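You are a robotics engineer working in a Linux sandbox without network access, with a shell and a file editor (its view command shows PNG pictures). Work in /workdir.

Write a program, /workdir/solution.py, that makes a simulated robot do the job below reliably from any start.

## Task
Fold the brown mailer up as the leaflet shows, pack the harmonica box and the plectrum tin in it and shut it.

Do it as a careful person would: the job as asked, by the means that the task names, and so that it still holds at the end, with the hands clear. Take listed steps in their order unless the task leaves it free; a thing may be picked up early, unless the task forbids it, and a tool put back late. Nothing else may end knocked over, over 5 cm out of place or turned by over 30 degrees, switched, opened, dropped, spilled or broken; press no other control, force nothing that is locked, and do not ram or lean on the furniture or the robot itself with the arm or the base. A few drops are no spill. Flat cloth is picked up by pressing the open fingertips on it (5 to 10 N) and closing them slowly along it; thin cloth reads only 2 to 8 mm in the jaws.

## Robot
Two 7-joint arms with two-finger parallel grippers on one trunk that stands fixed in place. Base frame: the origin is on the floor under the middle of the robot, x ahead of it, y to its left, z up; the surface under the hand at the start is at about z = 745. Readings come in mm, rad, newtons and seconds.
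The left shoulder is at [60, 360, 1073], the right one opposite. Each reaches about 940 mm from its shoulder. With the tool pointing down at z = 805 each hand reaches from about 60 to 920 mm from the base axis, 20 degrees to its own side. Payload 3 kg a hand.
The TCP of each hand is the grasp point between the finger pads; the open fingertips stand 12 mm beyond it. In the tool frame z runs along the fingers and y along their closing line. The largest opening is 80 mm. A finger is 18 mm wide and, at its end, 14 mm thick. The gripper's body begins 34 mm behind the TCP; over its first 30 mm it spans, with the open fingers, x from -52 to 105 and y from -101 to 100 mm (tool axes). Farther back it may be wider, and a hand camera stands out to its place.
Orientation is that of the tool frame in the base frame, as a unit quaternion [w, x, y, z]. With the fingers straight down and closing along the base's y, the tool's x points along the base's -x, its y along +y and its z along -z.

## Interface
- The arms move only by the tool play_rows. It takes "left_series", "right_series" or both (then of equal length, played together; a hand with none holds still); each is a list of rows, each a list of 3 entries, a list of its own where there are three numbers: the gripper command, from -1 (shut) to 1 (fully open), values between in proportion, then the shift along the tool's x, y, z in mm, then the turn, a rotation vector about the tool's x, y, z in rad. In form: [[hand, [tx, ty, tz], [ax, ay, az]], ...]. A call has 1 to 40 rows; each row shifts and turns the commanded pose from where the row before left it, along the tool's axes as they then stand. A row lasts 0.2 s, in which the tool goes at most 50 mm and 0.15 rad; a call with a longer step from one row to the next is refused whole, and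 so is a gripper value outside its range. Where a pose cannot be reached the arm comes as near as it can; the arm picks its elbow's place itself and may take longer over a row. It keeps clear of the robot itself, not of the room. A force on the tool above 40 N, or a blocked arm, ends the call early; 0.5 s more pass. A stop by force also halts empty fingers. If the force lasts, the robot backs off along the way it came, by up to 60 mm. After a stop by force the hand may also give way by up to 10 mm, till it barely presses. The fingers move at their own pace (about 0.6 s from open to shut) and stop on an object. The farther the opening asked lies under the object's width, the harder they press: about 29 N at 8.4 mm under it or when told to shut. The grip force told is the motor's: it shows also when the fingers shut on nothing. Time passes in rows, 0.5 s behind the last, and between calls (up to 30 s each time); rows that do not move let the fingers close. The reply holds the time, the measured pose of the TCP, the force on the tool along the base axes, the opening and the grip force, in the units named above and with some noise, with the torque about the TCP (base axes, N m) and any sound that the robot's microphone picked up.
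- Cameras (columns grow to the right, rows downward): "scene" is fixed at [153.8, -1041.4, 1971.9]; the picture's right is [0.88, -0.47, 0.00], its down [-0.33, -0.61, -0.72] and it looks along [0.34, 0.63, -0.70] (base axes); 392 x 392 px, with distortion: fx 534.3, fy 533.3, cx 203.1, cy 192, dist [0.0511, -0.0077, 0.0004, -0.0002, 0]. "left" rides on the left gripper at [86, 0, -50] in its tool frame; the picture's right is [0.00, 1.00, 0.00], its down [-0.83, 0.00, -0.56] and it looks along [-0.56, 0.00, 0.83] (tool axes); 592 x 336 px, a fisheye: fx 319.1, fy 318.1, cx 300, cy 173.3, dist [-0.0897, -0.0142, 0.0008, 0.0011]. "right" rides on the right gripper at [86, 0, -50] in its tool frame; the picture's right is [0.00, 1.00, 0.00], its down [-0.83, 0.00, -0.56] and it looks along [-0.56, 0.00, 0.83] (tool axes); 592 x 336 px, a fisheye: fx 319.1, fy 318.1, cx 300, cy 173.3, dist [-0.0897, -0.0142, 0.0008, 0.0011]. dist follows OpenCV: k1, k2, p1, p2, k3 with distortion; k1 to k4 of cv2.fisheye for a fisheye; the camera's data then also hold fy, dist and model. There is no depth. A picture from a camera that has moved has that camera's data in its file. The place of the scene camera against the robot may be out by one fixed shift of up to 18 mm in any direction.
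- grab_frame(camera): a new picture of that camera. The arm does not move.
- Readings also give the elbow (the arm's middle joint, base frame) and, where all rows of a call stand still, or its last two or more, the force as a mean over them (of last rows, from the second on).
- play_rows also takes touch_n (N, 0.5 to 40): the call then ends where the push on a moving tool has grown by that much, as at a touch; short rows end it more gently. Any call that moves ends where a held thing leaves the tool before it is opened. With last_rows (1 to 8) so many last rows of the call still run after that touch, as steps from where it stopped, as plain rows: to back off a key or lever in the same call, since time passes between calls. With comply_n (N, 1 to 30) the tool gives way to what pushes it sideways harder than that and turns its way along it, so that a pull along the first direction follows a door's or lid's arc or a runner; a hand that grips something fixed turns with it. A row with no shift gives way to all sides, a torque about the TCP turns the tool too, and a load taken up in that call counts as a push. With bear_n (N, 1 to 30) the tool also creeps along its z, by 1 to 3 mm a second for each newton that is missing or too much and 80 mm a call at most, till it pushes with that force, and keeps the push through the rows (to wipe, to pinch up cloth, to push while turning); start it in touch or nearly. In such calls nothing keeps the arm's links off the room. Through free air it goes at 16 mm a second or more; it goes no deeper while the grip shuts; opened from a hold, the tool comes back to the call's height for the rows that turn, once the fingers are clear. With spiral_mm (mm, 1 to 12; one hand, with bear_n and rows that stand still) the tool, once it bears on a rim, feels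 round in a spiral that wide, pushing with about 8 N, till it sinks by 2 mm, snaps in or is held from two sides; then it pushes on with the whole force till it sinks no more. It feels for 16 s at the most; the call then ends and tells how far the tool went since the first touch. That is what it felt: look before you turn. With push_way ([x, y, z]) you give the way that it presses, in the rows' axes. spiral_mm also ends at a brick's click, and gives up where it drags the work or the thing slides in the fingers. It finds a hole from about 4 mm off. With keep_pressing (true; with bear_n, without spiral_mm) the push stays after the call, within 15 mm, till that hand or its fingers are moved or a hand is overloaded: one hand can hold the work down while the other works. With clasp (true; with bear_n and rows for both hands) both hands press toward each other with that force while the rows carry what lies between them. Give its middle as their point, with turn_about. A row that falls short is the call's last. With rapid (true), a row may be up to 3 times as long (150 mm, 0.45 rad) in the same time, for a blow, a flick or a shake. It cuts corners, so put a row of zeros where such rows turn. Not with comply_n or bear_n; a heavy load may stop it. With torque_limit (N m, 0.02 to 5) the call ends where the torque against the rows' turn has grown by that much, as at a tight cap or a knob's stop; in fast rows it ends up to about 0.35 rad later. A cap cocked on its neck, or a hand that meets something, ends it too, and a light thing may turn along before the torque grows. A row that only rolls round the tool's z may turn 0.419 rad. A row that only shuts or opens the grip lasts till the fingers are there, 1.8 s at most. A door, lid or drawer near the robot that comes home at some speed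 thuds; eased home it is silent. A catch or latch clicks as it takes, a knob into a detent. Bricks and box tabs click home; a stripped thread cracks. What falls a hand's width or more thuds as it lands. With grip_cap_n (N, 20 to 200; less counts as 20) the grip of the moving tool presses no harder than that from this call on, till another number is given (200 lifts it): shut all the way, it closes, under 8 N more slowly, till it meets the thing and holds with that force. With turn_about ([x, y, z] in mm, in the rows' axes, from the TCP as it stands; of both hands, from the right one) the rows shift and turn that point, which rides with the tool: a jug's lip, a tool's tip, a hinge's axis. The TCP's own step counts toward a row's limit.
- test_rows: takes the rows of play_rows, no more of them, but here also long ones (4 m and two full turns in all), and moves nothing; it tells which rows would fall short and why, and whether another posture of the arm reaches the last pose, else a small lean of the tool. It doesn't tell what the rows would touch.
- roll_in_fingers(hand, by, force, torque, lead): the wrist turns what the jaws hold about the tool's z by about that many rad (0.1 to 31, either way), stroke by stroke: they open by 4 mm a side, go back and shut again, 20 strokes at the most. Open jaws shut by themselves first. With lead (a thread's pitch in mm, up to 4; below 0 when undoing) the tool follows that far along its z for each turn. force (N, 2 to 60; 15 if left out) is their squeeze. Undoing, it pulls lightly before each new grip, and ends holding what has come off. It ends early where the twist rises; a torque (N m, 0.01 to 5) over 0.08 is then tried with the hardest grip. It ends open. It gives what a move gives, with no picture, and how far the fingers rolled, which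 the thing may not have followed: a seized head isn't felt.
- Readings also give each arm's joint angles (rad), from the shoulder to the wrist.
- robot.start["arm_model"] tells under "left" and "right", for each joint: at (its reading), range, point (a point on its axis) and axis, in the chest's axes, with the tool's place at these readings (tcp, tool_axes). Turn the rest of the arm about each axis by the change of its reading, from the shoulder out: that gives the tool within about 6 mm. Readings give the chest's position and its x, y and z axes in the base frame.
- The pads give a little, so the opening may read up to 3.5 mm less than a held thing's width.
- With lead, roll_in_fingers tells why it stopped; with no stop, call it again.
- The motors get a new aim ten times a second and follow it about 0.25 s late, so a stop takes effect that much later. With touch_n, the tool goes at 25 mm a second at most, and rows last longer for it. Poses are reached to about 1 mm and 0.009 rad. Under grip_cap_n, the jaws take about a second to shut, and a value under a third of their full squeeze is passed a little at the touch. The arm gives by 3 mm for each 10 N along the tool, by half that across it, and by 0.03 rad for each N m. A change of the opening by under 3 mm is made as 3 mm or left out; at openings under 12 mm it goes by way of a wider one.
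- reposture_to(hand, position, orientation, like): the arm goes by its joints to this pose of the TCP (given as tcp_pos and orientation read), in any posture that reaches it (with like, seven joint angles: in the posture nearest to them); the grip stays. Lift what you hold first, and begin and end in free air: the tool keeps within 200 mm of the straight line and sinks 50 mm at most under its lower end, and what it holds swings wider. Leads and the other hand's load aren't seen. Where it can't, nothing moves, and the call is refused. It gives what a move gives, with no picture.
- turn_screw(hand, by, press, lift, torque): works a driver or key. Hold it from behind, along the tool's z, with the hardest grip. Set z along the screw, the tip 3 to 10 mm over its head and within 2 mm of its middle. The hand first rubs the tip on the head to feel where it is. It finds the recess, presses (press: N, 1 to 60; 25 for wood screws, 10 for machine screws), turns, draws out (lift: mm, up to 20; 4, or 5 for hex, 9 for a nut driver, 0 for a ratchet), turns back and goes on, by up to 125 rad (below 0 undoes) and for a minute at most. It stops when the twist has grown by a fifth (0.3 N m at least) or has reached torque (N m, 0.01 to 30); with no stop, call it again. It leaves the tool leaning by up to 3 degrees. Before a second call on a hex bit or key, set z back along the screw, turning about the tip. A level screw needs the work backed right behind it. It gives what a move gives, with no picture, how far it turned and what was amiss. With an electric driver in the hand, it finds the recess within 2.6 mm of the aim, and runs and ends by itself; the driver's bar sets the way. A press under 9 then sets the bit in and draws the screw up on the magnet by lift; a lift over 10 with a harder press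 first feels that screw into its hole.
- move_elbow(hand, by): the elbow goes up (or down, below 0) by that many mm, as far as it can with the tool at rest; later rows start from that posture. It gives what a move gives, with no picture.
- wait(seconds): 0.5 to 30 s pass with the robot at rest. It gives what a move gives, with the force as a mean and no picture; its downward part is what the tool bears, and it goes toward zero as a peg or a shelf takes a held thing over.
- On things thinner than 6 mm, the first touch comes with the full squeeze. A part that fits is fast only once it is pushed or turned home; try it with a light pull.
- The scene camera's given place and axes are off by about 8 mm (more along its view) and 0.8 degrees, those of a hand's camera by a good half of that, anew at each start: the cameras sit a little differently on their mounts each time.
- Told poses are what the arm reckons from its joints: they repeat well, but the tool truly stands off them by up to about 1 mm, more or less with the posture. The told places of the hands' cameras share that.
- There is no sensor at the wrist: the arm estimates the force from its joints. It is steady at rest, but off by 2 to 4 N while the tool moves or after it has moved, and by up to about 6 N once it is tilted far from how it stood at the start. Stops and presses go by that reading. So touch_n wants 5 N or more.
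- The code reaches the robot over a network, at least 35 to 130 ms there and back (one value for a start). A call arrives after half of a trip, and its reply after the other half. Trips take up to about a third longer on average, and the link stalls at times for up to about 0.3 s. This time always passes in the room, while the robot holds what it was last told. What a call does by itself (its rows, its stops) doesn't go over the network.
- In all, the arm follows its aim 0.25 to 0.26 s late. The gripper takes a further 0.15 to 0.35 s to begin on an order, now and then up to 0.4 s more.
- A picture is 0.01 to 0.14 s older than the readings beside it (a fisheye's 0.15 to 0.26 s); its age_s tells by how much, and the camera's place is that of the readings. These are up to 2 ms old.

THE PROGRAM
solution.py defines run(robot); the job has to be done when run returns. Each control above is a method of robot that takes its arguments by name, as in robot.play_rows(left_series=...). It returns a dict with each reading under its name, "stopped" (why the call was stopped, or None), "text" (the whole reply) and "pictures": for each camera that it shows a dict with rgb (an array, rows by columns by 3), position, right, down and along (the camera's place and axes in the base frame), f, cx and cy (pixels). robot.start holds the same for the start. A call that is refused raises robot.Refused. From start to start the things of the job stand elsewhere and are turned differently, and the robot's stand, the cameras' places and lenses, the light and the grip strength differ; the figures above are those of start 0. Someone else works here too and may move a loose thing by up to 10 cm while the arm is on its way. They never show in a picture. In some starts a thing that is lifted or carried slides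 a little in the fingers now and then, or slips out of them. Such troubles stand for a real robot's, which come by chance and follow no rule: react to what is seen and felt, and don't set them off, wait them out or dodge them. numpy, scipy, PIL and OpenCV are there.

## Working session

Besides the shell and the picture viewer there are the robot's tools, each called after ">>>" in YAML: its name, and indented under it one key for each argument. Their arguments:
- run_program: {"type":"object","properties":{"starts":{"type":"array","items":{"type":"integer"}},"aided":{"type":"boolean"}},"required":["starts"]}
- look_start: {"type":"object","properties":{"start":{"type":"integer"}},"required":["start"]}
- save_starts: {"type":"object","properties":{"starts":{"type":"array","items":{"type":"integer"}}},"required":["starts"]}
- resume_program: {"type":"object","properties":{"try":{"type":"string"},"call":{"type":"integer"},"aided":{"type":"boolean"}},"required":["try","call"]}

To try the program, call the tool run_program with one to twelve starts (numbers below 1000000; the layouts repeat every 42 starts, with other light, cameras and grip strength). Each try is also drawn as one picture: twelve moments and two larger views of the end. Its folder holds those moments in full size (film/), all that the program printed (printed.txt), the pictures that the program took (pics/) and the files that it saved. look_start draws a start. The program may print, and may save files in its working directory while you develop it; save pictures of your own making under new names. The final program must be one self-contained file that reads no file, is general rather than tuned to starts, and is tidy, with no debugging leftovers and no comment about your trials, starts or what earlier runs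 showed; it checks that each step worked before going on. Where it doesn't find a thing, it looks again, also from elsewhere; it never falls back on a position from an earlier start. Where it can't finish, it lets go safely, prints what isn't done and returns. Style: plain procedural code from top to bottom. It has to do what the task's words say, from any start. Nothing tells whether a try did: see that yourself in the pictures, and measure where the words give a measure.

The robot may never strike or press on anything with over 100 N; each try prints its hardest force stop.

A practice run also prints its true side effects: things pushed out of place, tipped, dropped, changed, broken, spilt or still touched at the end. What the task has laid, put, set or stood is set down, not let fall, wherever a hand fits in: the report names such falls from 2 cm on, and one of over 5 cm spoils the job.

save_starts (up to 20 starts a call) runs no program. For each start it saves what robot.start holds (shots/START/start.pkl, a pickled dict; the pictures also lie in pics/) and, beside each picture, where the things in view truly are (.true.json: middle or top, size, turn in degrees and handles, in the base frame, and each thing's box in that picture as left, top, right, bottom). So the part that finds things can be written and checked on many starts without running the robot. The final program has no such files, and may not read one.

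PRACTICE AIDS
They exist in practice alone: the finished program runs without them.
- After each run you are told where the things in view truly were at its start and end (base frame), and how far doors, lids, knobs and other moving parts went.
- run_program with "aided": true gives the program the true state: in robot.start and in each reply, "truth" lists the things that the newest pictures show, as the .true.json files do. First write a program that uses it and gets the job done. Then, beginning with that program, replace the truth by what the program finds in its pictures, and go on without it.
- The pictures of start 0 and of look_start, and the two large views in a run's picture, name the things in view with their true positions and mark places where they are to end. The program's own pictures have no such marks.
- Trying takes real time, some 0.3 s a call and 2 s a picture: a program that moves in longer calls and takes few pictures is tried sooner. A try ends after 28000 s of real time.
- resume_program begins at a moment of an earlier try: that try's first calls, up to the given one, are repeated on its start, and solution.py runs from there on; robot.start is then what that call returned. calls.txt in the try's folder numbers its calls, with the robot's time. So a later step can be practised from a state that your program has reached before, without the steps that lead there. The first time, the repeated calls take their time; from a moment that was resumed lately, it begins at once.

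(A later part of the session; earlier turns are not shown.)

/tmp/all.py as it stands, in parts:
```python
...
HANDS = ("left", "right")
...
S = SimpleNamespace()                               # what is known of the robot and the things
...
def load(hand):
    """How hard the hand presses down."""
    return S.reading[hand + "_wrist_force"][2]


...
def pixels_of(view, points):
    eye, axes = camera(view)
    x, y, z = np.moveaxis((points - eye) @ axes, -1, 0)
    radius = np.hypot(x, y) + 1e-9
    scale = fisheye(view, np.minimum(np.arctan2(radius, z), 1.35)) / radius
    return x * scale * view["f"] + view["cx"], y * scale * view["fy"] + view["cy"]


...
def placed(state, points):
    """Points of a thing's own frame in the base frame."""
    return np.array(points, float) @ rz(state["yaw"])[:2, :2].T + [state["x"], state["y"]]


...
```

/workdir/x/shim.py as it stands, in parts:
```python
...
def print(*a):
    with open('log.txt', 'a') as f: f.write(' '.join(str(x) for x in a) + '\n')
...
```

```bash
cd /workdir && for s in 439 440 442; do echo == $s; sed -n '1,/start_back_wall/p' runs/062_start$s/log.txt | cut -c1-190 | head -60; done
```

```text
== 439
#### step 0 survey from call 0
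      blank [ 565.   30. -130.] -2.6,2.2,0.5
      edge 430 place [519, 0, -90] -0.4,1.1,-0.2
6 6s survey M-29,62,0 y-40 t0
#### step 1 fold_end_walls from call 6
      item plec 1.0,-1.4,0.0 true [716.0, -249.0, 754.0] 0
12 21s   pick plec |r w50.4 M-29,62,0 y-40 t0
13 26s   carry |r w50.4 M-29,62,0 y-40 t0
16 30s park plec M-29,62,0 y-40 t0
      blank [ 563.   29. -130.] -0.8,1.1,-0.3
      item harm 0.1,0.9,-0.5 true [719.0, 230.0, 756.0] 0
28 51s   pick- harm |l w33.0 M0,-1,0 y-40 t0
29 53s   carry- |l w33.0 M0,-1,0 y-40 t0
32 58s park- harm M0,-1,0 y-40 t0
      blank [ 563.   29. -130.] -0.7,1.4,-0.3
   !! call 41 ['stopped in row 8 (right hand): the force on the tool passed its limit at 41 N ']
   !! call 42 ['stopped in row 10 (right hand): the force on the tool passed its limit at 43 N ']
Trouble while laying out: a move was cut short: stopped in row 8 (right hand): the force on the tool passed its limit at 41 N (the readings are from after the stop); the commanded pose is no
      blank [ 560.   32. -126.] -1.2,0.5,-0.3
   !! call 52 ['stopped in row 7 (right hand): the force on the tool passed its limit at 58 N ']
   !! call 53 ['stopped in row 10 (right hand): the force on the tool passed its limit at 44 N ']
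Trouble while laying out: a move was cut short: stopped in row 7 (right hand): the force on the tool passed its limit at 58 N (the readings are from after the stop); the commanded pose is no
      blank [ 557.   34. -124.] -0.6,0.4,-0.6
   !! call 63 ['stopped in row 7 (right hand): the force on the tool passed its limit at 58 N ']
   !! call 64 ['stopped in row 10 (right hand): the force on the tool passed its limit at 42 N ']
Trouble while laying out: a move was cut short: stopped in row 7 (right hand): the force on the tool passed its limit at 58 N (the readings are from after the stop); the commanded pose is no
      blank [ 554.   37. -121.] -0.6,0.4,-0.6
   !! call 74 ['stopped in row 7 (right hand): the force on the tool passed its limit at 52 N ']
   !! call 75 ['stopped in row 9 (right hand): the force on the tool passed its limit at 43 N ']
Trouble while laying out: a move was cut short: stopped in row 7 (right hand): the force on the tool passed its limit at 52 N (the readings are from after the stop); the commanded pose is no
      blank [ 550.   39. -119.] -0.5,0.9,-0.7
   !! call 85 ['stopped in row 7 (right hand): the force on the tool passed its limit at 53 N ']
   !! call 86 ['stopped in row 9 (right hand): the force on the tool passed its limit at 44 N ']
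Trouble while laying out: a move was cut short: stopped in row 7 (right hand): the force on the tool passed its limit at 53 N (the readings are from after the stop); the commanded pose is no
      blank [ 548.   40. -117.] -0.2,1.5,0.2
   !! call 96 ['stopped in row 7 (right hand): the force on the tool passed its limit at 52 N ']
   !! call 98 ['stopped in row 4 (right hand): the force on the tool passed its limit at 40 N ']
   !! call 100 ['stopped in row 6 (right hand): the force on the tool passed its limit at 40 N ']
Trouble while laying out: a move was cut short: stopped in row 6 (right hand): the force on the tool passed its limit at 40 N (the readings are from after the stop); the commanded pose is no
      blank [574.  20. -92.] 0.4,0.9,-0.3
      push to [508.   0. -90.] (1, 1)
      blank [507.  -1. -90.] -0.4,0.8,0.1
126 250s start_back_wall > B=24 M-3,0,1 y0 t0
== 440
#### step 0 survey from call 0
      blank [493.  62. -66.] -0.4,2.4,-0.2
      edge 380 place [480, 50, -90] 0.5,1.5,-0.2
6 7s survey M-61,-9,0 y24 t0
#### step 1 fold_end_walls from call 6
   !! call 9 ['stopped in row 11 (left hand): the force on the tool passed its limit at 40 N ']
   !! call 10 ['stopped in row 10 (left hand): the force on the tool passed its limit at 40 N ']
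Trouble while laying out: a move was cut short: stopped in row 11 (left hand): the force on the tool passed its limit at 40 N (the readings are from after the stop); the commanded pose is no
      blank [517.  56. -86.] -0.1,0.8,-0.5
      push to [458.  50. -90.] (1, 1)
      blank [459.  51. -90.] -0.8,0.8,-0.2
35 71s start_back_wall > B=24
== 442
#### step 0 survey from call 0
      blank None None
      blank [ 627. -164. -104.] 0.6,-4.9,0.3
      edge 480 place [570, -30, -90] 0.5,0.1,0.3
12 17s survey M295,72,0 y-14 t0
#### step 1 fold_end_walls from call 12
      item harm -2.4,-1.9,0.5 true [794.0, 163.0, 756.0] 0
18 33s   pick- harm |l w33.0 M295,72,0 y-14 t0
19 38s   carry- |l w33.0 M295,72,0 y-14 t0
22 43s park- harm M295,72,0 y-14 t0
      blank [ 632. -166.   76.] 0.8,-0.3,-179.8
      push to [ 638. -101.   26.] (1, -1)
      blank [ 580. -132. -138.] 65.2,3.6,15.8
   !! call 38 ['left hand : row 17 (row 17: the arm is stretched; short by 24.0 mm and 0.0 rad)']
      push to [614. -79. -90.] (-1, 1)
      blank None None
      blank [1083. -134.   11.] -384.8,225.5,164.8
   !! call 53 ['left hand : row 10 (row 10: the arm is stretched; short by 30.0 mm and 0.052 rad)']
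   !! call 54 ['left hand : row 2 (row 2: the arm is stretched; short by 4.0 mm and 0.0 rad)']
Trouble while laying out: a move was cut short: a place is out of reach
      blank [578. -96. 119.] 52.3,-30.5,-87.2
      item harm -1.0,-1.1,0.1 true [732.0, 187.0, 756.0] 0
67 123s   pick- harm |l w33.0 M-20,38,1 y-64 t0
68 125s   carry- |l w33.0 M-20,38,1 y-64 t0
71 129s park- harm M-20,38,1 y-64 t0
      blank [ 550. -109.  117.] 83.0,-30.5,-88.6
   !! call 80 ['stopped in row 8 (right hand): the force on the tool passed its limit at 40 N ']
      push to [600. -67. 167.] (-1, 1)
      blank [1049.  -93.   91.] -151.1,317.9,-137.5
   !! call 89 ['left hand : row 9 (row 9: the arm is stretched; short by 29.0 mm and 0.052 rad)']
   !! call 90 ['left hand : row 2 (row 2: the arm is stretched; short by 4.0 mm and 0.0 rad)']
Trouble while laying out: a move was cut short: a place is out of reach
      blank None None
      blank [1086.  -54.  114.] -204.4,320.1,-115.0
   !! call 103 ['right hand : row 10 (row 10: the arm is stretched; short by 19.0 mm and 0.017 rad)']
   !! call 104 ['right hand : row 2 (row 2: the arm is stretched; short by 4.0 mm and 0.0 rad)']
Trouble while laying out: a move was cut short: a place is out of reach
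      blank [1083.  -18.  123.] -229.4,295.0,-106.0
   !! call 112 ['right hand : row 8 (row 8: the arm is stretched; short by 21.0 mm and 0.017 rad)']
   !! call 113 ['right hand : row 2 (row 2: the arm is stretched; short by 4.0 mm and 0.0 rad)']
Trouble while laying out: a move was cut short: a place is out of reach
      blank [1018. -143.  -17.] -92.9,327.5,113.8
      item harm 2.2,-1.2,-0.3 true [808.0, 253.0, 756.0] 0
126 223s   pick- harm |l w33.0 M-20,110,1 y-41 t0
127 226s   carry- |l w33.0 M-20,110,1 y-41 t0
130 231s park- harm M-20,110,1 y-41 t0
      item harm None true [509.0, 222.0, 756.0] 0
      blank [1088.  -76.  110.] -189.0,336.5,-119.4
   !! call 137 ['left hand : row 9 (row 9: the arm is stretched; short by 27.0 mm and 0.07 rad)', 'right hand : row 9 (row 9: the arm is stretched; short by 37.0 mm and 0.035 rad)']
   !! call 138 ['right hand : row 2 (row 2: the arm is stretched; short by 4.0 mm and 0.0 rad)']
Trouble while laying out: a move was cut short: a place is out of reach
      item harm None true [509.0, 222.0, 756.0] 0
      blank [1081.  -41.  117.] -211.4,308.2,-111.6
   !! call 146 ['right hand : row 8 (row 8: the arm is stretched; short by 11.0 mm and 0.0 rad)']
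   !! call 147 ['right hand : row 1 (row 1: the arm is stretched; short by 38.0 mm and 0.035 rad)']
   !! call 148 ['right hand : row 2 (row 2: the arm is stretched; short by 4.0 mm and 0.0 rad)']
Trouble while laying out: a move was cut short: a place is out of reach
      blank [1032. -118.  -24.] -120.4,321.7,106.8
   !! call 156 ['right hand : row 8 (row 8: the arm is stretched; short by 21.0 mm and 0.035 rad)']
   !! call 157 ['right hand : row 2 (row 2: the arm is stretched; short by 4.0 mm and 0.0 rad)']
```

```bash
cd /workdir && cat p/2_sight.py
```

```text
# ---------------------------------------------------------------- the shapes of the things

def rectangle(x0, x1, y0, y1):
    return [(x0, y0), (x1, y0), (x1, y1), (x0, y1)]


def mailer_panels():
    """The flat blank: each panel's parent, a point and the axis of its crease, and its outline."""
    ear = [(85, 59.5), (136, 59.5), (136, 101), (112, 116), (85, 116)]
    wing = [(77, 122), (95, 127), (112, 142), (130, 168), (130, 203), (77, 222)]
    tuck = [(-72, 229.5), (72, 229.5), (72, 270), (66, 280), (56, 286), (-56, 286), (-66, 280), (-72, 270)]
    panels = {
        "floor": (None, None, None, rectangle(-88, 88, -56.5, 56.5)),
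        "front": ("floor", (0, -56.5, 0), (-1, 0, 0), rectangle(-85, 85, -119, -56.5)),
        "back": ("floor", (0, 56.5, 0), (1, 0, 0), rectangle(-85, 85, 56.5, 120)),
        "lid": ("back", (0, 120, 0), (1, 0, 0), rectangle(-77, 77, 120, 229.5)),
        "tuck": ("lid", (0, 229.5, 0), (1, 0, 0), tuck),
    }
    for side, sign in (("right ", 1), ("left ", -1)):
        for name, parent, crease, outline in (
                ("front ear", "front", 85, [(x, -y) for x, y in ear]),
                ("back ear", "back", 85, ear),
                ("wing", "lid", 77, wing),
                ("outer", "floor", 88, rectangle(88, 151.5, -58, 58)),
                ("top", side + "outer", 151.5, rectangle(151.5, 158, -53, 53)),
                ("inner", side + "top", 158, [(158, -53), (218.3, -50), (218.3, 50), (158, 53)])):
            panels[side + name] = (parent, (sign * crease, 0, 0), (0, -sign, 0),
                                   [(sign * x, y) for x, y in outline])
    return panels


def face(corners):
    """The edges of a convex face, repeated to make eight."""
    corners = np.array(corners, float)
    return np.resize(np.stack([corners, np.roll(corners, -1, 0)], 1), (8, 2, 3))


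def slab(length, width, top):
    foot = rectangle(-length / 2, length / 2, -width / 2, width / 2)
    sides = [face([(*a, 0), (*b, 0), (*b, top), (*a, top)]) for a, b in zip(foot, foot[1:] + foot[:1])]
    return np.array(sides + [face([(*corner, top) for corner in foot])])


PANELS = mailer_panels()
PANEL_FACES = {name: np.array([face([(x, y, z) for x, y in panel[3]]) for z in (-1.5, 1.5)])
               for name, panel in PANELS.items()}
TIN, HARMONICA = "plectrum tin", "harmonica box"
SIZES = {TIN: (79, 51, 19), HARMONICA: (105, 34, 22)}
ITEM_FACES = {name: slab(*size) for name, size in SIZES.items()}


def faces_of(name, state):
    """The faces of a thing in the base frame.

    The mailer's state holds the angle of each crease, an item's the height where its colour begins.
    """
    if name in SIZES:
        lowest = min(state.get("foot", 0), SIZES[name][2] - 1)
        faces = np.maximum(ITEM_FACES[name], [-np.inf, -np.inf, lowest]) + [0, 0, state.get("z", 0)]
    else:
        tipped = rx(-state.get("tip", 0))
        poses = {"floor": (tipped, [0, 56.5, 1.5] - tipped @ [0, 56.5, 0])}
        for panel, (parent, point, axis, _) in PANELS.items():
            if parent:
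                axes, origin = poses[parent]
                folded = axes @ spin(axis, state.get(panel, 0))
                poses[panel] = (folded, origin + (axes - folded) @ point)
        faces = np.concatenate([PANEL_FACES[panel] @ axes.T + origin for panel, (axes, origin) in poses.items()])
    return faces @ rz(state["yaw"]).T + [state["x"], state["y"], TABLE]


# ---------------------------------------------------------------- pictures

# Colours as (log red/green, log green/blue) against the table's own, and how far they may stray.
COLOURS = {"table": ((0, 0), 0.08), "mailer": ((0.33, 0.16), 0.10),
           TIN: ((0.98, 0.12), 0.33), HARMONICA: ((-0.11, -0.38), 0.15)}
CELL = 4
GRID = np.stack(np.meshgrid(np.arange(160, 1080, CELL), np.arange(-720, 720, CELL), indexing="ij"), -1)


def make_view(hand, picture):
    """A picture with its colours sorted. A camera's first picture tells how it shows the green table."""
    logs = np.log(cv2.GaussianBlur(picture["rgb"].astype(np.float32), (0, 0), 0.8) + 4)
    chroma = logs[..., :2] - logs[..., 1:]
    lit = logs.mean(2) > 3
    if hand not in S.green:
        tints = chroma[lit & (chroma[..., 0] < 0)]
        S.green[hand] = np.percentile(tints, [30, 50], axis=0).diagonal()
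        for radius in (0.15, 0.1, 0.06, 0.06):
            S.green[hand] = np.median(tints[np.linalg.norm(tints - S.green[hand], axis=1) < radius], 0)
    chroma = chroma - S.green[hand]
    masks = {name: lit & (np.linalg.norm(chroma - colour, axis=2) < radius)
             for name, (colour, radius) in COLOURS.items()}
    masks[TIN] = filled(masks[TIN]) & ~masks["table"]           # glare can whiten all of its lid but the rim
    return dict(picture, hand=hand, chroma=chroma, masks=masks)


def shoot(hand):
    return make_view(hand, S.robot.grab_frame(camera=hand)["pictures"][hand])


def camera(view, mount=None):
    """The place and axes of a view's camera, corrected for how it sits on its mount."""
    mount = S.mount[view["hand"]] if mount is None else mount
    axes = np.column_stack([view["right"], view["down"], view["along"]])
    return view["position"] + axes @ mount[:3], axes @ rx(mount[3]) @ ry(mount[4]) @ rz(mount[5])


def fisheye(view, angle):
    return angle * np.polyval([*view["dist"][3::-1], 1], angle ** 2)


def pixels_of(view, points):
    eye, axes = camera(view)
    x, y, z = np.moveaxis((points - eye) @ axes, -1, 0)
    radius = np.hypot(x, y) + 1e-9
    scale = fisheye(view, np.minimum(np.arctan2(radius, z), 1.35)) / radius
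    return x * scale * view["f"] + view["cx"], y * scale * view["fy"] + view["cy"]


def rays_of(view, pixels):
    """Unit rays through (column, row) pixels, in the camera's axes."""
    flat = (pixels - [view["cx"], view["cy"]]) / [view["f"], view["fy"]]
    radius = np.linalg.norm(flat, axis=1) + 1e-9
    angles = np.linspace(0, 1.35, 200)
    angle = np.interp(radius, fisheye(view, angles), angles)
    return np.column_stack([flat * (np.sin(angle) / radius)[:, None], np.cos(angle)])


def plan_view(views, name, height, grid=GRID):
    """The cells of a grid in which a view shows the colour at that height."""
    points = np.dstack([grid, np.full(grid.shape[:2], TABLE + height)])
    seen = np.zeros(grid.shape[:2], bool)
    for view in views:
        columns, rows = np.float32(pixels_of(view, points))
        seen |= cv2.remap(view["masks"][name].astype(np.uint8), columns, rows, cv2.INTER_NEAREST) > 0
    return seen


def grow(mask, cells):
    return cv2.dilate(mask.astype(np.uint8), cv2.getStructuringElement(cv2.MORPH_ELLIPSE, (2 * cells + 1,) * 2)) > 0


def shrink(mask, cells):
    return ~grow(~mask, cells)


def filled(mask):
    """Each patch of a mask filled out to its convex hull."""
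    hulls = np.zeros(mask.shape, np.uint8)
    for outline in cv2.findContours(grow(mask, 2).astype(np.uint8), cv2.RETR_EXTERNAL, cv2.CHAIN_APPROX_SIMPLE)[0]:
        cv2.fillConvexPoly(hulls, cv2.convexHull(outline), 1)
    return shrink(hulls > 0, 2)


def blobs(mask):
    """The connected parts of a mask, largest first."""
    count, labels, stats, _ = cv2.connectedComponentsWithStats(mask.astype(np.uint8))
    return [labels == 1 + i for i in np.argsort(-stats[1:count, cv2.CC_STAT_AREA])[:4]]


def samples(view, name, centre, reach):
    """Rays near a place that meet the thing (+1), its outline (0) or the ground about it (-1)."""
    colour = np.array(COLOURS[name][0])
    score = view["chroma"] @ colour / (colour @ colour) - 0.55
    thing = shrink(view["masks"][name], 1)
    ground = shrink(view["masks"]["table"] | view["masks"]["mailer"] & (name in SIZES), 1)
    border = grow(thing, 4) & grow(ground, 4)
    outline = []
    for down, right in ((0, 1), (1, 0)):
        after = np.roll(score, (-down, -right), (0, 1))
        rows, columns = np.nonzero(border & (score * after < 0))
        part = score[rows, columns] / (score - after)[rows, columns]
        outline.append(np.column_stack([columns + right * part, rows + down * part]))
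    eye, axes = camera(view)
    toward = (np.array([*centre, TABLE + 10]) - eye) @ axes
    groups = []
    for pixels, most in ((np.argwhere(thing)[:, ::-1], 150), (np.vstack(outline), 450), (np.argwhere(ground)[:, ::-1], 300)):
        rays = rays_of(view, pixels)
        rays = rays[np.linalg.norm(np.cross(rays, toward), axis=1) < reach]
        groups.append(np.random.default_rng(0).permutation(rays)[:most])
    return view, np.vstack(groups), np.repeat([1, 0, -1], [len(rays) for rays in groups])


def misfits(faces, sampled, mounts=None):
    """By how many pixels each sample disagrees with the silhouette of the faces."""
    errors = []
    for view, rays, labels in sampled:
        eye, axes = camera(view, mounts[view["hand"]] if mounts else None)
        edges = (faces - eye) @ axes
        normals = np.cross(edges[:, :, 0], edges[:, :, 1])
        inward = np.where(np.sum(normals[:, 0] * edges.mean((1, 2)), 1) < 0, -1, 1)
        normals *= inward[:, None, None] / np.linalg.norm(normals, axis=2, keepdims=True)
        outside = -(normals @ rays.T).min(1).max(0) * view["f"]
        errors.append(np.where(labels == 0, outside, np.maximum(labels * outside, 0)))
    return np.concatenate(errors)


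def badness(errors, scale):
    return np.mean(errors ** 2 / (errors ** 2 + scale ** 2))


def solve(errors_at, start, spread, scales):
    """Robust least squares from coarse to fine, drawn toward the start by its spread."""
    values, prior = start.copy(), np.diag(1 / spread ** 2)
    for scale in scales:
        errors = errors_at(values)
        slopes = np.array([errors_at(values + step) - errors for step in 0.05 * np.eye(len(values))]) / 0.05
        weighted = slopes / (2 * scale * (1 + (errors / scale) ** 2)) ** 2
        values -= np.linalg.solve(weighted @ slopes.T + prior, weighted @ errors + prior @ (values - start))
    return values


def fit(name, guess, spread, sampled, coarse=15):
    """The state near a guess that suits the samples best, and the share of its outline that they miss."""
    def errors_at(values):
        return misfits(faces_of(name, {**guess, **dict(zip(spread, values))}), sampled)

    values = solve(errors_at, np.array([guess.get(key, 0) for key in spread], float),
                   np.array(list(spread.values()), float), np.geomspace(coarse, 1.2, 12))
    errors, labels = errors_at(values), np.concatenate([labels for _, _, labels in sampled])
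    wrong = np.sum(np.abs(errors[labels >= 0]) > 3) + np.sum(errors[labels < 0] > 3)
    return {**guess, **dict(zip(spread, values))}, wrong / max(np.sum(labels >= 0), 1) + (np.sum(labels == 0) < 25)


def best_fit(name, guesses, spread, sampled):
    """Fit from the likeliest of many guesses."""
    ranked = sorted(guesses, key=lambda guess: badness(misfits(faces_of(name, guess), sampled), 12))
    return min((fit(name, guess, spread, sampled) for guess in ranked[:6]), key=lambda result: result[1])


def find_item(name, views, z=0):
    """The state of the tin or the harmonica box, or None if the views do not show it."""
    length, width, height = SIZES[name]
    found = []
    for blob in blobs(shrink(grow(plan_view(views, name, z + height) & S.top, 6), 7)):
        x, y = GRID[blob].mean(0)
        if 0.15 < blob.sum() * CELL ** 2 / (length * width) < 2.5:
            guesses = [dict(x=x, y=y, z=z, yaw=yaw, foot=12) for yaw in range(0, 180, 30)]
            sampled = [samples(view, name, (x, y), 85) for view in views]
            found.append(best_fit(name, guesses, dict(x=30, y=30, yaw=30, foot=5), sampled))
    state, missed = min(found, key=lambda result: result[1], default=(None, 1))
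    return state if missed < 0.4 else None


def find_blank(views):
    """The state of the flat blank, or None if the views do not show it."""
    for blob in blobs(shrink(plan_view(views, "mailer", 3), 2))[:1]:
        middle = GRID[blob].mean(0)
        guesses = []
        for yaw in range(-180, 180, 10):
            x, y = middle - rz(yaw)[:2, 1] * 55
            guesses.append(dict(x=x, y=y, yaw=yaw))
        sampled = [samples(view, "mailer", middle, 270) for view in views]
        state, missed = best_fit("mailer", guesses, dict(x=40, y=40, yaw=15), sampled)
        if missed < 0.6:
            return state
    return None


def calibrate(views, blank):
    """Work out how each camera sits on its hand from views of the blank taken from different sides."""
    sampled = [samples(view, "mailer", (blank["x"], blank["y"]), 300) for view in views]

    def errors_at(values):
        return misfits(faces_of("mailer", dict(zip(("x", "y", "yaw"), values))), sampled,
                       dict(left=values[3:9], right=values[9:]))

    values = solve(errors_at, np.r_[blank["x"], blank["y"], blank["yaw"], np.zeros(12)],
                   np.r_[20, 20, 5, [4, 4, 4, 0.5, 0.5, 0.5] * 2], np.geomspace(10, 0.8, 14))
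    S.mount = dict(left=values[3:9], right=values[9:])
    return dict(zip(("x", "y", "yaw"), values))


def track(views, changed):
    """Bring the mailer's state up to date. `changed` gives the range of each angle that is in doubt."""
    spread = {**dict.fromkeys(list(PANELS)[1:], 4), **dict.fromkeys(changed, 12), "x": 8, "y": 8, "yaw": 3}
    sampled = [samples(view, "mailer", (S.mailer["x"], S.mailer["y"]), 330) for view in views]

    def refined(state):
        for coarse in (8, 3):
            for key, (low, high) in changed.items():
                options = [{**state, key: angle} for angle in np.arange(low, high + 1, 5.0)]
                state = min(options, key=lambda option: badness(misfits(faces_of("mailer", option), sampled), 6)
                            + 4e-5 * abs(option[key] - S.mailer.get(key, 0)))
            state, missed = fit("mailer", state, spread, sampled, coarse)
        return state, missed

    state, missed = refined(S.mailer)
    if missed > 0.2:
        shifts = range(-100, 101, 25)
        guesses = [{**S.mailer, "x": S.mailer["x"] + x, "y": S.mailer["y"] + y, "yaw": S.mailer["yaw"] + yaw}
                   for x in shifts for y in shifts for yaw in (-15, 0, 15)]
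        moved, _ = best_fit("mailer", guesses, dict(x=30, y=30, yaw=15), sampled)
        state, missed = min((state, missed), refined(moved), key=lambda result: result[1])
    if missed < 0.3:
        S.mailer = state
    return missed < 0.3
```

```bash
cd /workdir && python3 - <<'EOF'
import pickle,cv2,numpy as np
V=pickle.load(open('runs/062_start442/views.pkl','rb'))
print([(i,v['call'],v['hand'][0]) for i,v in enumerate(V)][:20], V[0]['pic'].keys(), V[0]['green'], V[9]['green'])
ims=[V[i]['pic']['rgb'][...,::-1] for i in (0,1,2,3,9,10)]
cv2.imwrite('/tmp/a.png',np.vstack([np.hstack(ims[i:i+2]) for i in (0,2,4)]))
EOF
./rc 062_start439 38 43; ./rc 062_start439 49 53;  ./rc 062_start440 6 11
```

```text
[(0, 2, 'l'), (1, 3, 'r'), (2, 5, 'l'), (3, 6, 'r'), (4, 8, 'l'), (5, 9, 'r'), (6, 11, 'l'), (7, 12, 'r'), (8, 15, 'l'), (9, 27, 'l'), (10, 28, 'r'), (11, 36, 'l'), (12, 37, 'r'), (13, 46, 'l'), (14, 47, 'r'), (15, 51, 'l'), (16, 52, 'r'), (17, 60, 'l'), (18, 61, 'r'), (19, 64, 'l')] dict_keys(['position', 'right', 'down', 'along', 'f', 'cx', 'cy', 'fy', 'dist', 'model', 'age_s', 'rgb', 'hand']) {'left': array([-0.06837559,  0.18531346], dtype=float32)} {'left': array([-0.06837559,  0.18531346], dtype=float32), 'right': array([-0.04083633,  0.19733024], dtype=float32)}
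frame [562.  29. 745.] -130.0
39 71s l(-158,77,7)w0 r(156,-75,7)w0 M0,0,1 y-130 t0 
40 73s l(-158,77,1)w0 F0,-3,6 r(157,-75,-2)w0 M0,0,1 y-130 t0 
43 80s l(-158,56,109)w0 r(157,-60,-1)w1 M0,-4,2 y-126 t0 
frame [559.  31. 745.] -126.0
50 94s l(-158,77,7)w0 r(156,-75,7)w0 M0,0,2 y-126 t0 
51 97s l(-159,76,1)w0 F1,-4,6 r(156,-75,-2)w0 M0,0,2 y-126 t0 
frame [491.  61. 745.] -66.0
7 14s l(-158,-73,8)w0 r(158,76,7)w0 M0,0,1 y-66 t0 
8 16s l(-158,-73,-1)w0 r(158,76,1)w0 M0,0,1 y-66 t0 
11 23s l(-150,10,107)w0 r(180,34,2)w0 M15,21,2 y-86 t0 
```

View /tmp/a.png

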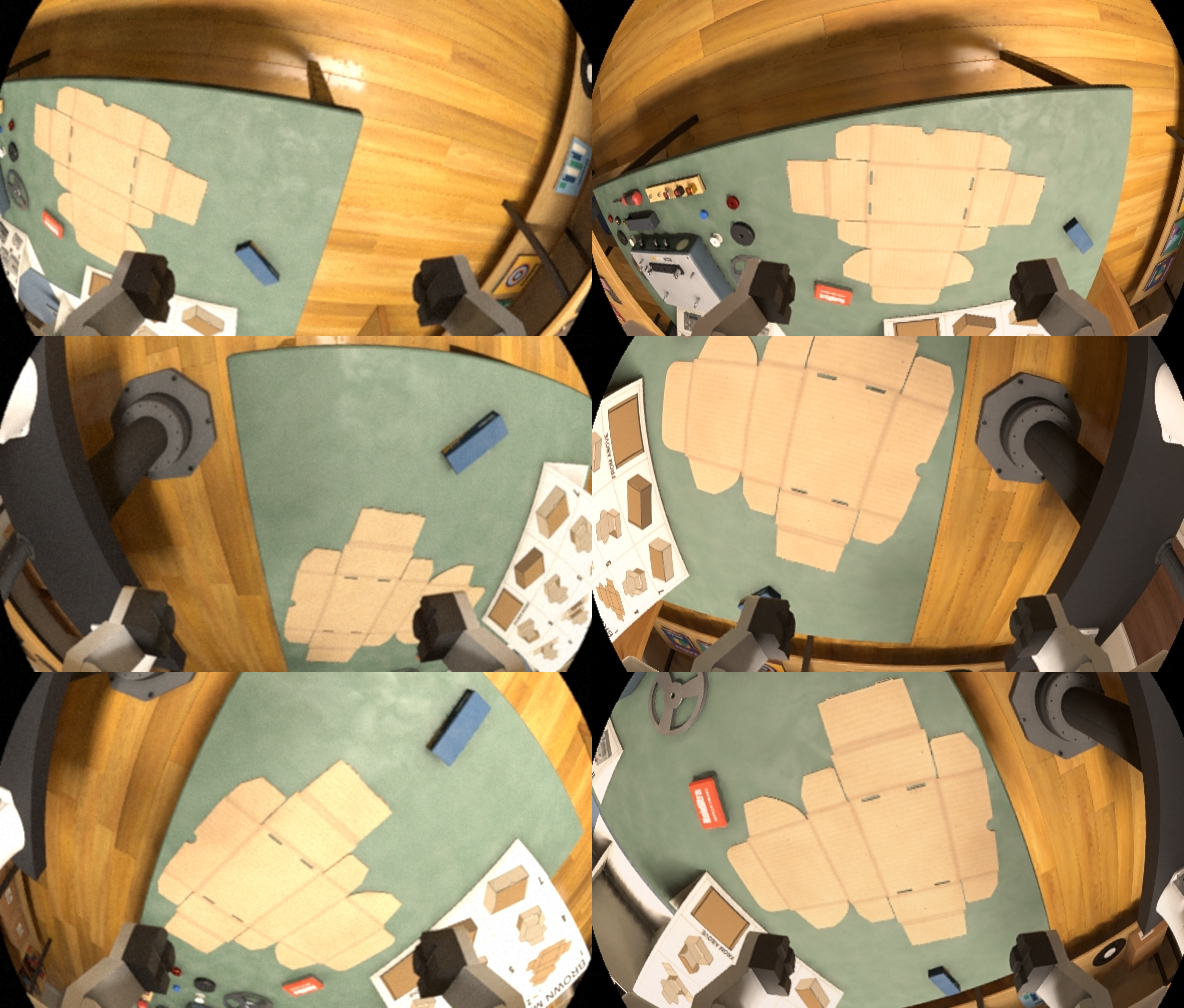

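```bash
cd /workdir && cat > /tmp/col.py <<'EOF'
import sys,pickle,glob,numpy as np,cv2
src=''.join(open(f).read() for f in sorted(glob.glob('/workdir/p/[0-9]_*.py'))); exec(src)
np.set_printoptions(suppress=True,precision=2,linewidth=200)
for d in sorted(sum([glob.glob('/workdir/runs/%s*'%a) for a in sys.argv[1:]],[])):
    V=pickle.load(open(d+'/views.pkl','rb'))
    for h in HANDS:
        out=[]
        for v in [v for v in V if v['hand']==h][:6]:
            m=v['truth'].get('brown mailer')
            if not m or v['truth'].get('back wall',{}).get('now',0)>3: continue
            S.mount=v['mount']; p=dict(v['pic']); st=dict(x=m['centre'][0],y=m['centre'][1],yaw=m['yaw'])
            g=np.stack(np.meshgrid(np.arange(-60,61,10),np.arange(-90,250,10)),-1).reshape(-1,2)
            P=np.c_[placed(st,g),np.full(len(g),748)]; c,r=pixels_of(p,P); ok=(c>40)&(c<550)&(r>3)&(r<240)
            if ok.sum()<60: continue
            rgb=np.median(p['rgb'][r[ok].astype(int),c[ok].astype(int)],0); L=np.log(rgb+4); out.append([*rgb,*(L[:2]-L[1:]-v['green'][h])])
        o=np.array(out); print(d[-3:],h[0],'green',V[-1]['green'][h],'bright',o[o[:,1].argmax()],'dark',o[o[:,1].argmin()])
EOF
python3 /tmp/col.py 057 059 062
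```

```text
420 l green [-0.16  0.09] bright [199.   172.   137.     0.3    0.13] dark [173.   149.   118.     0.31   0.13]
420 r green [-0.19  0.08] bright [199.   175.   143.     0.31   0.12] dark [188.   166.   135.     0.31   0.12]
421 l green [-0.13  0.17] bright [199.   166.   122.     0.31   0.13] dark [159.   132.    95.     0.31   0.15]
421 r green [-0.13  0.18] bright [232.   193.   140.     0.31   0.13] dark [201.   167.   119.     0.31   0.15]
424 l green [-0.12  0.15] bright [186.   151.5  111.     0.32   0.15] dark [162.   132.    97.     0.32   0.15]
424 r green [-0.11  0.15] bright [190.   157.   115.     0.29   0.15] dark [126.   100.    74.     0.33   0.13]
425 l green [-0.18  0.07] bright [210.   185.   150.     0.31   0.13] dark [177.5  156.   125.     0.31   0.14]
425 r green [-0.16  0.11] bright [195.   167.   129.     0.31   0.14] dark [178.   153.   119.     0.31   0.13]
426 l green [-0.18  0.14] bright [228.   203.   154.     0.29   0.13] dark [177.   156.   116.     0.3    0.15]
426 r green [-0.15  0.17] bright [235.   201.   149.     0.3    0.12] dark [187.   159.   115.     0.31   0.14]
428 l green [-0.09  0.17] bright [244.   199.   146.     0.29   0.13] dark [206.   167.   121.     0.29   0.14]
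428 r green [-0.12  0.13] bright [235.   199.   153.     0.28   0.12] dark [185.   153.   115.     0.3    0.14]
431 l green [-0.16  0.12] bright [214.   184.   142.     0.31   0.14] dark [184.   159.   121.     0.3    0.15]
431 r green [-0.13  0.17] bright [210.   174.   128.     0.31   0.13] dark [169.   140.   101.     0.31   0.15]
448 l green [-0.11  0.12] bright [189.   155.   119.     0.31   0.14] dark [129.   101.    76.     0.35   0.15]
448 r green [-0.16  0.08] bright [201.   173.   139.     0.31   0.13] dark [163.   139.   110.     0.32   0.15]
459 l green [-0.08  0.19] bright [254.   217.   158.     0.23   0.12] dark [218.   179.   129.     0.27   0.13]
459 r green [-0.11  0.18] bright [246.   208.   153.     0.28   0.12] dark [205.   171.   125.     0.29   0.12]
461 l green [-0.11  0.12] bright [221.   185.   142.     0.29   0.13] dark [185.5  154.   117.     0.3    0.14]
461 r green [-0.1   0.13] bright [227.   187.   144.     0.29   0.12] dark [186.   152.   114.     0.3    0.14]
421 l green [-0.13  0.17] bright [199.   166.   122.     0.31   0.13] dark [159.   132.    95.     0.31   0.15]
421 r green [-0.13  0.18] bright [232.   193.   140.     0.31   0.13] dark [201.   167.   119.     0.31   0.15]
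423 l green [-0.17  0.17] bright [178.   155.   112.     0.31   0.14] dark [148.   126.5   90.     0.32   0.15]
423 r green [-0.14  0.21] bright [188.   159.5  112.     0.3    0.13] dark [148.   121.    84.     0.33   0.14]
430 l green [-0.06  0.13] bright [204.   158.   120.     0.31   0.14] dark [171.   132.    98.     0.31   0.16]
430 r green [-0.14  0.09] bright [218.   183.   147.     0.31   0.13] dark [176.   147.   116.     0.31   0.14]
432 l green [-0.12  0.16] bright [209.   173.   128.     0.3    0.13] dark [168.   138.   100.     0.31   0.15]
432 r green [-0.13  0.15] bright [231.   192.   145.     0.31   0.12] dark [192.   159.   117.     0.31   0.15]
433 l green [-0.07  0.2 ] bright [194.   152.   106.     0.31   0.15] dark [156.   121.    85.     0.32   0.14]
433 r green [-0.05  0.2 ] bright [177.5  137.    97.     0.3    0.13] dark [123.    93.    66.     0.32   0.12]
434 l green [-0.16  0.09] bright [184.   158.   126.     0.31   0.13] dark [143.   121.    94.     0.32   0.15]
434 r green [-0.11  0.12] bright [200.   164.   126.     0.31   0.14] dark [167.   136.   102.     0.31   0.16]
435 l green [-0.09  0.18] bright [232.   187.   136.     0.3    0.13] dark [191.   153.   111.     0.31   0.13]
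435 r green [-0.1   0.18] bright [220.   179.   131.     0.31   0.12] dark [176.   143.   103.     0.31   0.14]
436 l green [-0.1   0.14] bright [247.   205.   154.     0.28   0.14] dark [208.   170.   126.     0.3    0.15]
436 r green [-0.1   0.14] bright [241.   199.   152.     0.29   0.13] dark [217.   178.   136.     0.3    0.13]
437 l green [-0.09  0.16] bright [209.   170.   127.     0.29   0.12] dark [190.   154.   114.     0.29   0.13]
437 r green [-0.15  0.14] bright [240.   207.   159.     0.29   0.12] dark [203.   173.   134.     0.3    0.11]
438 l green [-0.15  0.16] bright [183.   156.   114.     0.3    0.14] dark [145.   122.    88.     0.32   0.15]
438 r green [-0.12  0.19] bright [217.   180.   128.     0.3    0.14] dark [192.   159.   113.     0.31   0.14]
459 l green [-0.08  0.19] bright [254.   218.   158.     0.23   0.13] dark [225.   182.   131.     0.28   0.13]
459 r green [-0.11  0.18] bright [244.   208.   153.     0.27   0.12] dark [205.   171.   125.     0.29   0.12]
461 l green [-0.11  0.12] bright [231.   193.   149.     0.29   0.13] dark [220.   185.   142.     0.28   0.13]
461 r green [-0.1   0.13] bright [239.   198.   152.     0.29   0.12] dark [187.   152.   115.     0.31   0.14]
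423 l green [-0.17  0.17] bright [177.   154.   111.     0.31   0.14] dark [147.   126.    89.5    0.32   0.16]
423 r green [-0.14  0.21] bright [187.   158.   111.     0.3    0.13] dark [148.   121.5   84.     0.33   0.15]
432 l green [-0.12  0.16] bright [209.   173.   128.     0.3    0.13] dark [169.   139.   101.     0.31   0.15]
432 r green [-0.13  0.15] bright [231.   192.   145.     0.31   0.12] dark [192.   158.   116.     0.32   0.15]
433 l green [-0.07  0.2 ] bright [201.   158.   110.     0.3    0.15] dark [180.   142.    98.     0.3    0.16]
433 r green [-0.05  0.2 ] bright [177.5  137.    97.     0.3    0.13] dark [124.    93.    66.     0.33   0.12]
439 l green [-0.14  0.12] bright [188.   159.   121.     0.31   0.14] dark [139.   115.    86.     0.33   0.16]
439 r green [-0.09  0.15] bright [193.   158.   118.     0.29   0.14] dark [168.   136.   101.     0.3    0.14]
440 l green [-0.14  0.11] bright [255.   233.   183.     0.23   0.13] dark [214.   181.   139.     0.3    0.15]
440 r green [-0.17  0.11] bright [242.   217.   171.     0.28   0.12] dark [176.   154.   117.     0.3    0.16]
441 l green [-0.14  0.15] bright [195.   164.   124.     0.31   0.12] dark [168.   141.   104.     0.31   0.15]
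441 r green [-0.13  0.14] bright [216.   179.   135.     0.31   0.13] dark [184.   153.   115.     0.31   0.13]
442 l green [-0.07  0.19] bright [255.   235.   171.     0.15   0.13] dark [242.   203.   148.     0.24   0.12]
442 r green [-0.04  0.2 ] bright [255.   221.   162.     0.18   0.11] dark [240.   189.   135.     0.28   0.13]
443 l green [-0.13  0.14] bright [212.   179.   136.     0.29   0.13] dark [194.   163.   124.     0.3    0.13]
443 r green [-0.15  0.14] bright [217.   185.   141.     0.3    0.12] dark [207.   176.   134.     0.3    0.12]
444 l green [-0.17  0.13] bright [202.   175.   132.     0.31   0.14] dark [154.   132.    98.     0.32   0.16]
444 r green [-0.14  0.14] bright [189.   160.   120.     0.31   0.14] dark [160.   135.   101.     0.31   0.14]
445 l green [-0.11  0.17] bright [245.   202.   148.     0.3    0.14] dark [202.   166.   121.     0.3    0.14]
445 r green [-0.1   0.19] bright [212.   173.   124.     0.3    0.14] dark [182.   148.   105.5    0.31   0.14]
446 l green [-0.14  0.11] bright [240.   206.   162.     0.29   0.13] dark [159.   133.   101.     0.32   0.16]
446 r green [-0.18  0.07] bright [247.   224.   184.     0.27   0.12] dark [230.   207.   169.     0.28   0.13]
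461 l green [-0.11  0.12] bright [221.   185.   142.     0.29   0.13] dark [186.   154.   118.     0.3    0.14]
461 r green [-0.1   0.13] bright [227.   187.   144.     0.29   0.12] dark [186.5  152.   114.5    0.3    0.14]
```

```bash
cd /workdir && ls runs/062_start423; grep -n "^14[4-7]\|^16[0-3]" runs/062_start423/calls.txt | cut -c1-300; grep -rh "meet the other" runs/0[23]*/printed.txt runs/0[23]*/log.txt 2>/dev/null | cut -c1-500 | head -3; ./rc 062_start423 143 148 j | cut -c1-200;  ./rc 062_start423 158 164 j; python3 dry.py 3:460:118 15:460:-118 | cut -c1-1500
cat > /tmp/z.py <<'EOF'
import sys,pickle,glob,numpy as np
from scipy.spatial.transform import Rotation as Rot
Z={'left':[],'right':[]}
for d in sorted(glob.glob('/workdir/runs/05[789]*')+glob.glob('/workdir/runs/062*')):
    rec=pickle.load(open(d+'/rec.pkl','rb'))
    for a,e in zip(rec,rec[1:]):
        z=lambda e,h:e['r'][h+'_tcp_pos'][2]-757
        if all(5<z(a,h)<9 and z(e,h)<3.5 and e['r'][h+'_grip_width']<2 for h in Z):
            for h in Z: Z[h].append(round(z(e,h),1))
for h in Z: print(h,sorted(Z[h]))
EOF
python3 /tmp/z.py | sed 's/np.float64//g'
```

```text
calls.txt
film
film.png
log.txt
pics
printed.txt
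rec.pkl
solution.py
states.pkl
views.pkl
144:144 338.4 s play_rows
145:145 341.1 s play_rows
146:146 341.9 s play_rows
147:147 343.7 s play_rows
160:160 373.5 s play_rows
161:161 374.3 s play_rows
162:162 377.5 s play_rows
163:163 379.5 s play_rows
   !! ['right hand : row 1 (row 1:  meet the other arm; short by 6.0 mm and 0.052 rad)']
   !! ['right hand : row 4 (row 4:  meet the other arm; short by 5.0 mm and 0.017 rad)']
frame [464. 118. 745.] -89.0
143 337s l(-65,-55,22)w3[ 0.7  0.3 -0.1  2.6  1.1  0.3 -2. ] r(77,2,20)w34 F8,-5,17[-0.4  1.3  1.2  2.  -1.5  1.2  1.6] M0,0,2 y-89 t0 lbe=90 ri=66 B=91 rt=90 ro=90 lfe=78 rfe=90 F=91 rbe=91
144 338s l(-64,-55,23)w3[ 0.7  0.3 -0.1  2.6  1.   0.3 -2. ] r(76,2,25)w34[-0.4  1.3  1.2  2.  -1.5  1.2  1.6] M1,0,2 y-89 t1 ri=72 rt=80 ro=88
146 342s l(-64,-55,23)w3[ 0.7  0.3 -0.1  2.6  1.   0.3 -2. ] r(85,1,27)w33[ 0.   0.8  0.8  2.  -0.9  0.8  1.4] M2,0,3 y-89 t1 ri=87 rt=75
147 344s l(-63,-55,23)w3 F1,0,6[ 0.7  0.3 -0.1  2.6  1.   0.3 -2. ] r(89,1,26)w11[ 0.   0.8  0.8  2.  -0.9  0.8  1.4] M3,0,3 y-90 t1 ri=111 rt=69 ro=90
148 346s l(-64,-55,23)w3[ 0.7  0.3 -0.1  2.6  1.   0.3 -2. ] r(85,1,25)w10[-0.1  0.8  0.8  2.1 -0.9  0.5  1.4] M1,0,2 y-90 t1 
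frame [464. 117. 745.] -89.0
## 3:460:118 280 475 [460.0, 118.0, -90]
  park plectrum tin {'x': np.int64(632), 'y': np.int64(-168), 'yaw': -90}
  park harmonica box {'x': np.int64(624), 'y': np.int64(368), 'yaw': -90}
  push [445.  60. -90.] (1, -1)
  push [358. 118. -90.] (1, 1)
The mailer is folded, packed and shut.
  513s start_back_wall:1002 lj4=0.08@5; roll_inner_wall:1204 hands=5.53@11; roll_inner_wall:1207 hands=5.35@0; flatten_top:1220 hands=5.50@10; flatten_top:1222 hands=5.99@1; latch_inner_wall:1233 hands=4.44@1; latch_inner_wall:1234 hands=5.55@0; press_wall:1215 hands=5.36@12
## 15:460:-118 330 375 [460.0, -118.0, -90]
  park plectrum tin {'x': np.int64(532), 'y': np.int64(-324), 'yaw': -90}
  push [ 408. -118.  -90.] (1, 1)
  park harmonica box {'x': np.int64(624), 'y': np.int64(220), 'yaw': -90}
The mailer is folded, packed and shut.
  504s fold_front_wall:1039 rj4=0.02@12; fold_front_wall:1039 errr=-25.69@12; roll_inner_wall:1204 hands=5.53@11; roll_inner_wall:1207 hands=5.35@0; flatten_top:1220 hands=5.50@10; flatten_top:1222 hands=5.99@1; latch_inner_wall:1233 hands=4.44@1; latch_inner_wall:1234 hands=5.55@0; press_wall:1215 hands=5.36@12
left [-1.3, -0.5, -0.5, -0.3, -0.3, -0.2, -0.2, -0.2, -0.2, -0.2, 0.0, 0.0, 0.0, 0.0, 0.0, 0.0, 0.0, 0.0, 0.0, 0.0, 0.1, 0.1, 0.1, 0.1, 0.1, 0.1, 0.1, 0.1, 0.1, 0.2, 0.2, 0.2, 0.2, 0.3, 0.3, 0.3, 0.3, 0.3, 0.3, 0.3, 0.3, 0.3, 0.3, 0.4, 0.4, 0.4, 0.4, 0.4, 0.4, 0.4, 0.4, 0.4, 0.4, 0.5, 0.5, 0.5, 0.5, 0.5, 0.5, 0.6, 0.6, 0.6, 0.7, 0.8, 0.8, 0.8, 0.8, 0.8, 0.8, 0.9, 0.9, 0.9, 0.9, 0.9, 0.9, 1.0, 1.0, 1.0, 1.0, 1.0, 1.0, 1.1]
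right [-2.0, -1.9, -1.8, -1.7, -1.7, -1.6, -0.1, -0.1, 0.0, 0.0, 0.0, 0.0, 0.0, 0.0, 0.1, 0.1, 0.1, 0.1, 0.1, 0.1, 0.1, 0.2, 0.2, 0.2, 0.2, 0.2, 0.2, 0.2, 0.2, 0.3, 0.3, 0.3, 0.3, 0.3, 0.3, 0.3, 0.3, 0.3, 0.3, 0.3, 0.3, 0.3, 0.3, 0.4, 0.4, 0.4, 0.4, 0.4, 0.4, 0.4, 0.4, 0.4, 0.4, 0.4, 0.4, 0.4, 0.4, 0.4, 0.5, 0.5, 0.5, 0.5, 0.5, 0.5, 0.5, 0.5, 0.5, 0.5, 0.5, 0.5, 0.5, 0.5, 0.6, 0.6, 0.6, 0.6, 0.6, 0.6, 0.7, 0.7, 0.7, 0.8]
```

```bash
cd /workdir && grep -B2 -A3 "passed its limit" runs/062_start433/log.txt runs/059_start43[467]/log.txt runs/059_start459/log.txt | cut -c1-160; python3 -c "
import pickle,collections
t=pickle.load(open('tables.pkl','rb')); print({k:tuple(int(x) for x in t[k]) for k in range(42)})"; python3 - <<'EOF'
import pickle,glob,numpy as np,json
src=''.join(open(f).read() for f in sorted(glob.glob('/workdir/p/[0-9]_*.py'))); exec(src)
L=pickle.load(open('/workdir/layouts.pkl','rb')); o=[]
for d in glob.glob('/workdir/shots/*'):
    n=int(d.split('/')[-1]); st=pickle.load(open(d+'/start.pkl','rb')); m=L[n%42]['brown mailer']; S.mount=dict.fromkeys(HANDS,np.zeros(6)); best=[0,0,0]
    for h in HANDS:
        p=dict(st['pictures'][h],hand=h); g=np.stack(np.meshgrid(np.arange(-60,61,10),np.arange(-90,250,10)),-1).reshape(-1,2)
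        P=np.c_[placed(dict(x=m['centre'][0],y=m['centre'][1],yaw=m['yaw']),g),np.full(len(g),748)]; c,r=pixels_of(p,P); ok=(c>40)&(c<550)&(r>3)&(r<240)
        if ok.sum()>20: best=max(best,list(np.median(p['rgb'][r[ok].astype(int),c[ok].astype(int)],0)),key=lambda v:v[1])
    o.append((int(best[1]),int(best[0]),n))
print(sorted(o))
EOF
```

```text
runs/062_start433/log.txt-      push to [407.   0. -90.] (1, 1)
runs/062_start433/log.txt-      blank [408.   0. -90.] 0.5,0.3,-0.1
runs/062_start433/log.txt:   !! call 70 ['stopped in row 7 (left hand): the force on the tool passed its limit at 40 N ']
runs/062_start433/log.txt-72 129s start_back_wall > B=23
runs/062_start433/log.txt-      seen ok 0.05 0.3,-0.1,0.3 tip -0/0
runs/062_start433/log.txt-89 166s   hold_flap |l F0,-2,16 e0,0,5 |r w2.9 > F=64
--
runs/062_start433/log.txt-      seen ok 0.09 1.6,-0.0,-0.6 
runs/062_start433/log.txt-#### step 4 fold_lid_flaps from call 197
runs/062_start433/log.txt:   !! call 198 ['stopped (left hand): the force on the tool passed its limit at 40 N ']
runs/062_start433/log.txt-204 455s fold_wing- |r w2.9 > lw=94
runs/062_start433/log.txt-      seen ok 0.10 1.7,-0.0,-0.5 
runs/062_start433/log.txt-209 464s   leave_card
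--
runs/059_start434/log.txt-      push to [407.  -0. -90.] (1, 1)
runs/059_start434/log.txt-      blank [407.  -1. -90.] 0.7,-0.3,0.2
runs/059_start434/log.txt:   !! call 69 ['stopped in row 6 (left hand): the force on the tool passed its limit at 40 N ']
runs/059_start434/log.txt-76 156s start_back_wall > B=23
runs/059_start434/log.txt-      seen ok 0.04 1.0,-0.3,0.3 tip -1/0
runs/059_start434/log.txt-92 192s   hold_flap |l F0,-5,18 e0,0,6 |r w2.7 > F=64
--
runs/059_start436/log.txt-6 6s survey M-97,10,0 y-30 t0
runs/059_start436/log.txt-#### step 1 fold_end_walls from call 6
runs/059_start436/log.txt:   !! call 9 ['stopped in row 16 (right hand): the force on the tool passed its limit at 40 N ']
runs/059_start436/log.txt-      push to [532.  66. -90.] (-1, 1)
runs/059_start436/log.txt-      blank [530.  67. -91.] -0.5,-0.6,0.2
runs/059_start436/log.txt-      push to [456.  50. -90.] (1, 1)
--
runs/059_start437/log.txt-16 26s park- harm M-7,65,0 y-18 t0
runs/059_start437/log.txt-      blank [ 565.    8. -108.] -0.9,0.1,0.5
runs/059_start437/log.txt:   !! call 25 ['stopped in row 7 (right hand): the force on the tool passed its limit at 40 N ']
runs/059_start437/log.txt:   !! call 27 ['stopped in row 5 (right hand): the force on the tool passed its limit at 40 N ']
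runs/059_start437/log.txt-      push to [587.   2. -90.] (-1, 1)
runs/059_start437/log.txt-      blank [587.   2. -90.] 0.1,0.0,0.9
runs/059_start437/log.txt-      push to [508.  -0. -90.] (1, 1)
--
runs/059_start459/log.txt-      push to [358. -70. -90.] (1, 1)
runs/059_start459/log.txt-      blank [357. -72. -90.] 0.5,-0.1,-0.1
runs/059_start459/log.txt:   !! call 56 ['stopped in row 3 (left hand): the force on the tool passed its limit at 40 N ']
runs/059_start459/log.txt-58 112s start_back_wall > B=23 M-3,0,1 y0 t0
runs/059_start459/log.txt-      seen ok 0.05 -0.7,-0.7,-0.5 tip -1/0
runs/059_start459/log.txt-74 148s   hold_flap |l F-2,-3,16 e0,0,6 |r w2.7 > F=64 M1,0,3 y0 t0
{0: (430, 325), 1: (330, 375), 2: (430, 375), 3: (280, 475), 4: (380, 325), 5: (330, 425), 6: (380, 325), 7: (380, 425), 8: (280, 425), 9: (380, 425), 10: (380, 325), 11: (330, 425), 12: (380, 425), 13: (330, 325), 14: (330, 375), 15: (330, 375), 16: (380, 425), 17: (430, 325), 18: (380, 325), 19: (430, 375), 20: (380, 425), 21: (280, 275), 22: (480, 275), 23: (330, 325), 24: (430, 375), 25: (380, 425), 26: (280, 475), 27: (380, 475), 28: (380, 375), 29: (430, 275), 30: (280, 375), 31: (430, 375), 32: (330, 475), 33: (380, 375), 34: (330, 325), 35: (380, 425), 36: (430, 425), 37: (380, 375), 38: (330, 425), 39: (280, 325), 40: (430, 275), 41: (280, 275)}
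[(127, 152, 72), (138, 172, 14), (139, 169, 240), (145, 183, 21), (149, 168, 7), (149, 169, 13), (152, 181, 6), (153, 166, 37), (154, 191, 39), (156, 189, 33), (157, 184, 11), (157, 190, 38), (158, 188, 12), (158, 189, 20), (160, 183, 5), (163, 192, 22), (165, 186, 34), (165, 193, 10), (165, 206, 156), (166, 195, 0), (166, 195, 15), (166, 202, 24), (167, 194, 26), (167, 198, 36), (168, 192, 41), (169, 205, 4), (170, 189, 28), (170, 199, 16), (173, 194, 198), (175, 215, 31), (176, 205, 19), (177, 205, 29), (177, 208, 2), (178, 212, 114), (178, 215, 282), (179, 222, 23), (181, 214, 32), (183, 216, 30), (183, 219, 35), (184, 220, 17), (191, 233, 8), (194, 226, 42), (197, 229, 25), (200, 230, 18), (202, 245, 40), (204, 235, 3), (205, 245, 43), (211, 251, 1), (219, 243, 27), (221, 254, 9)]
```

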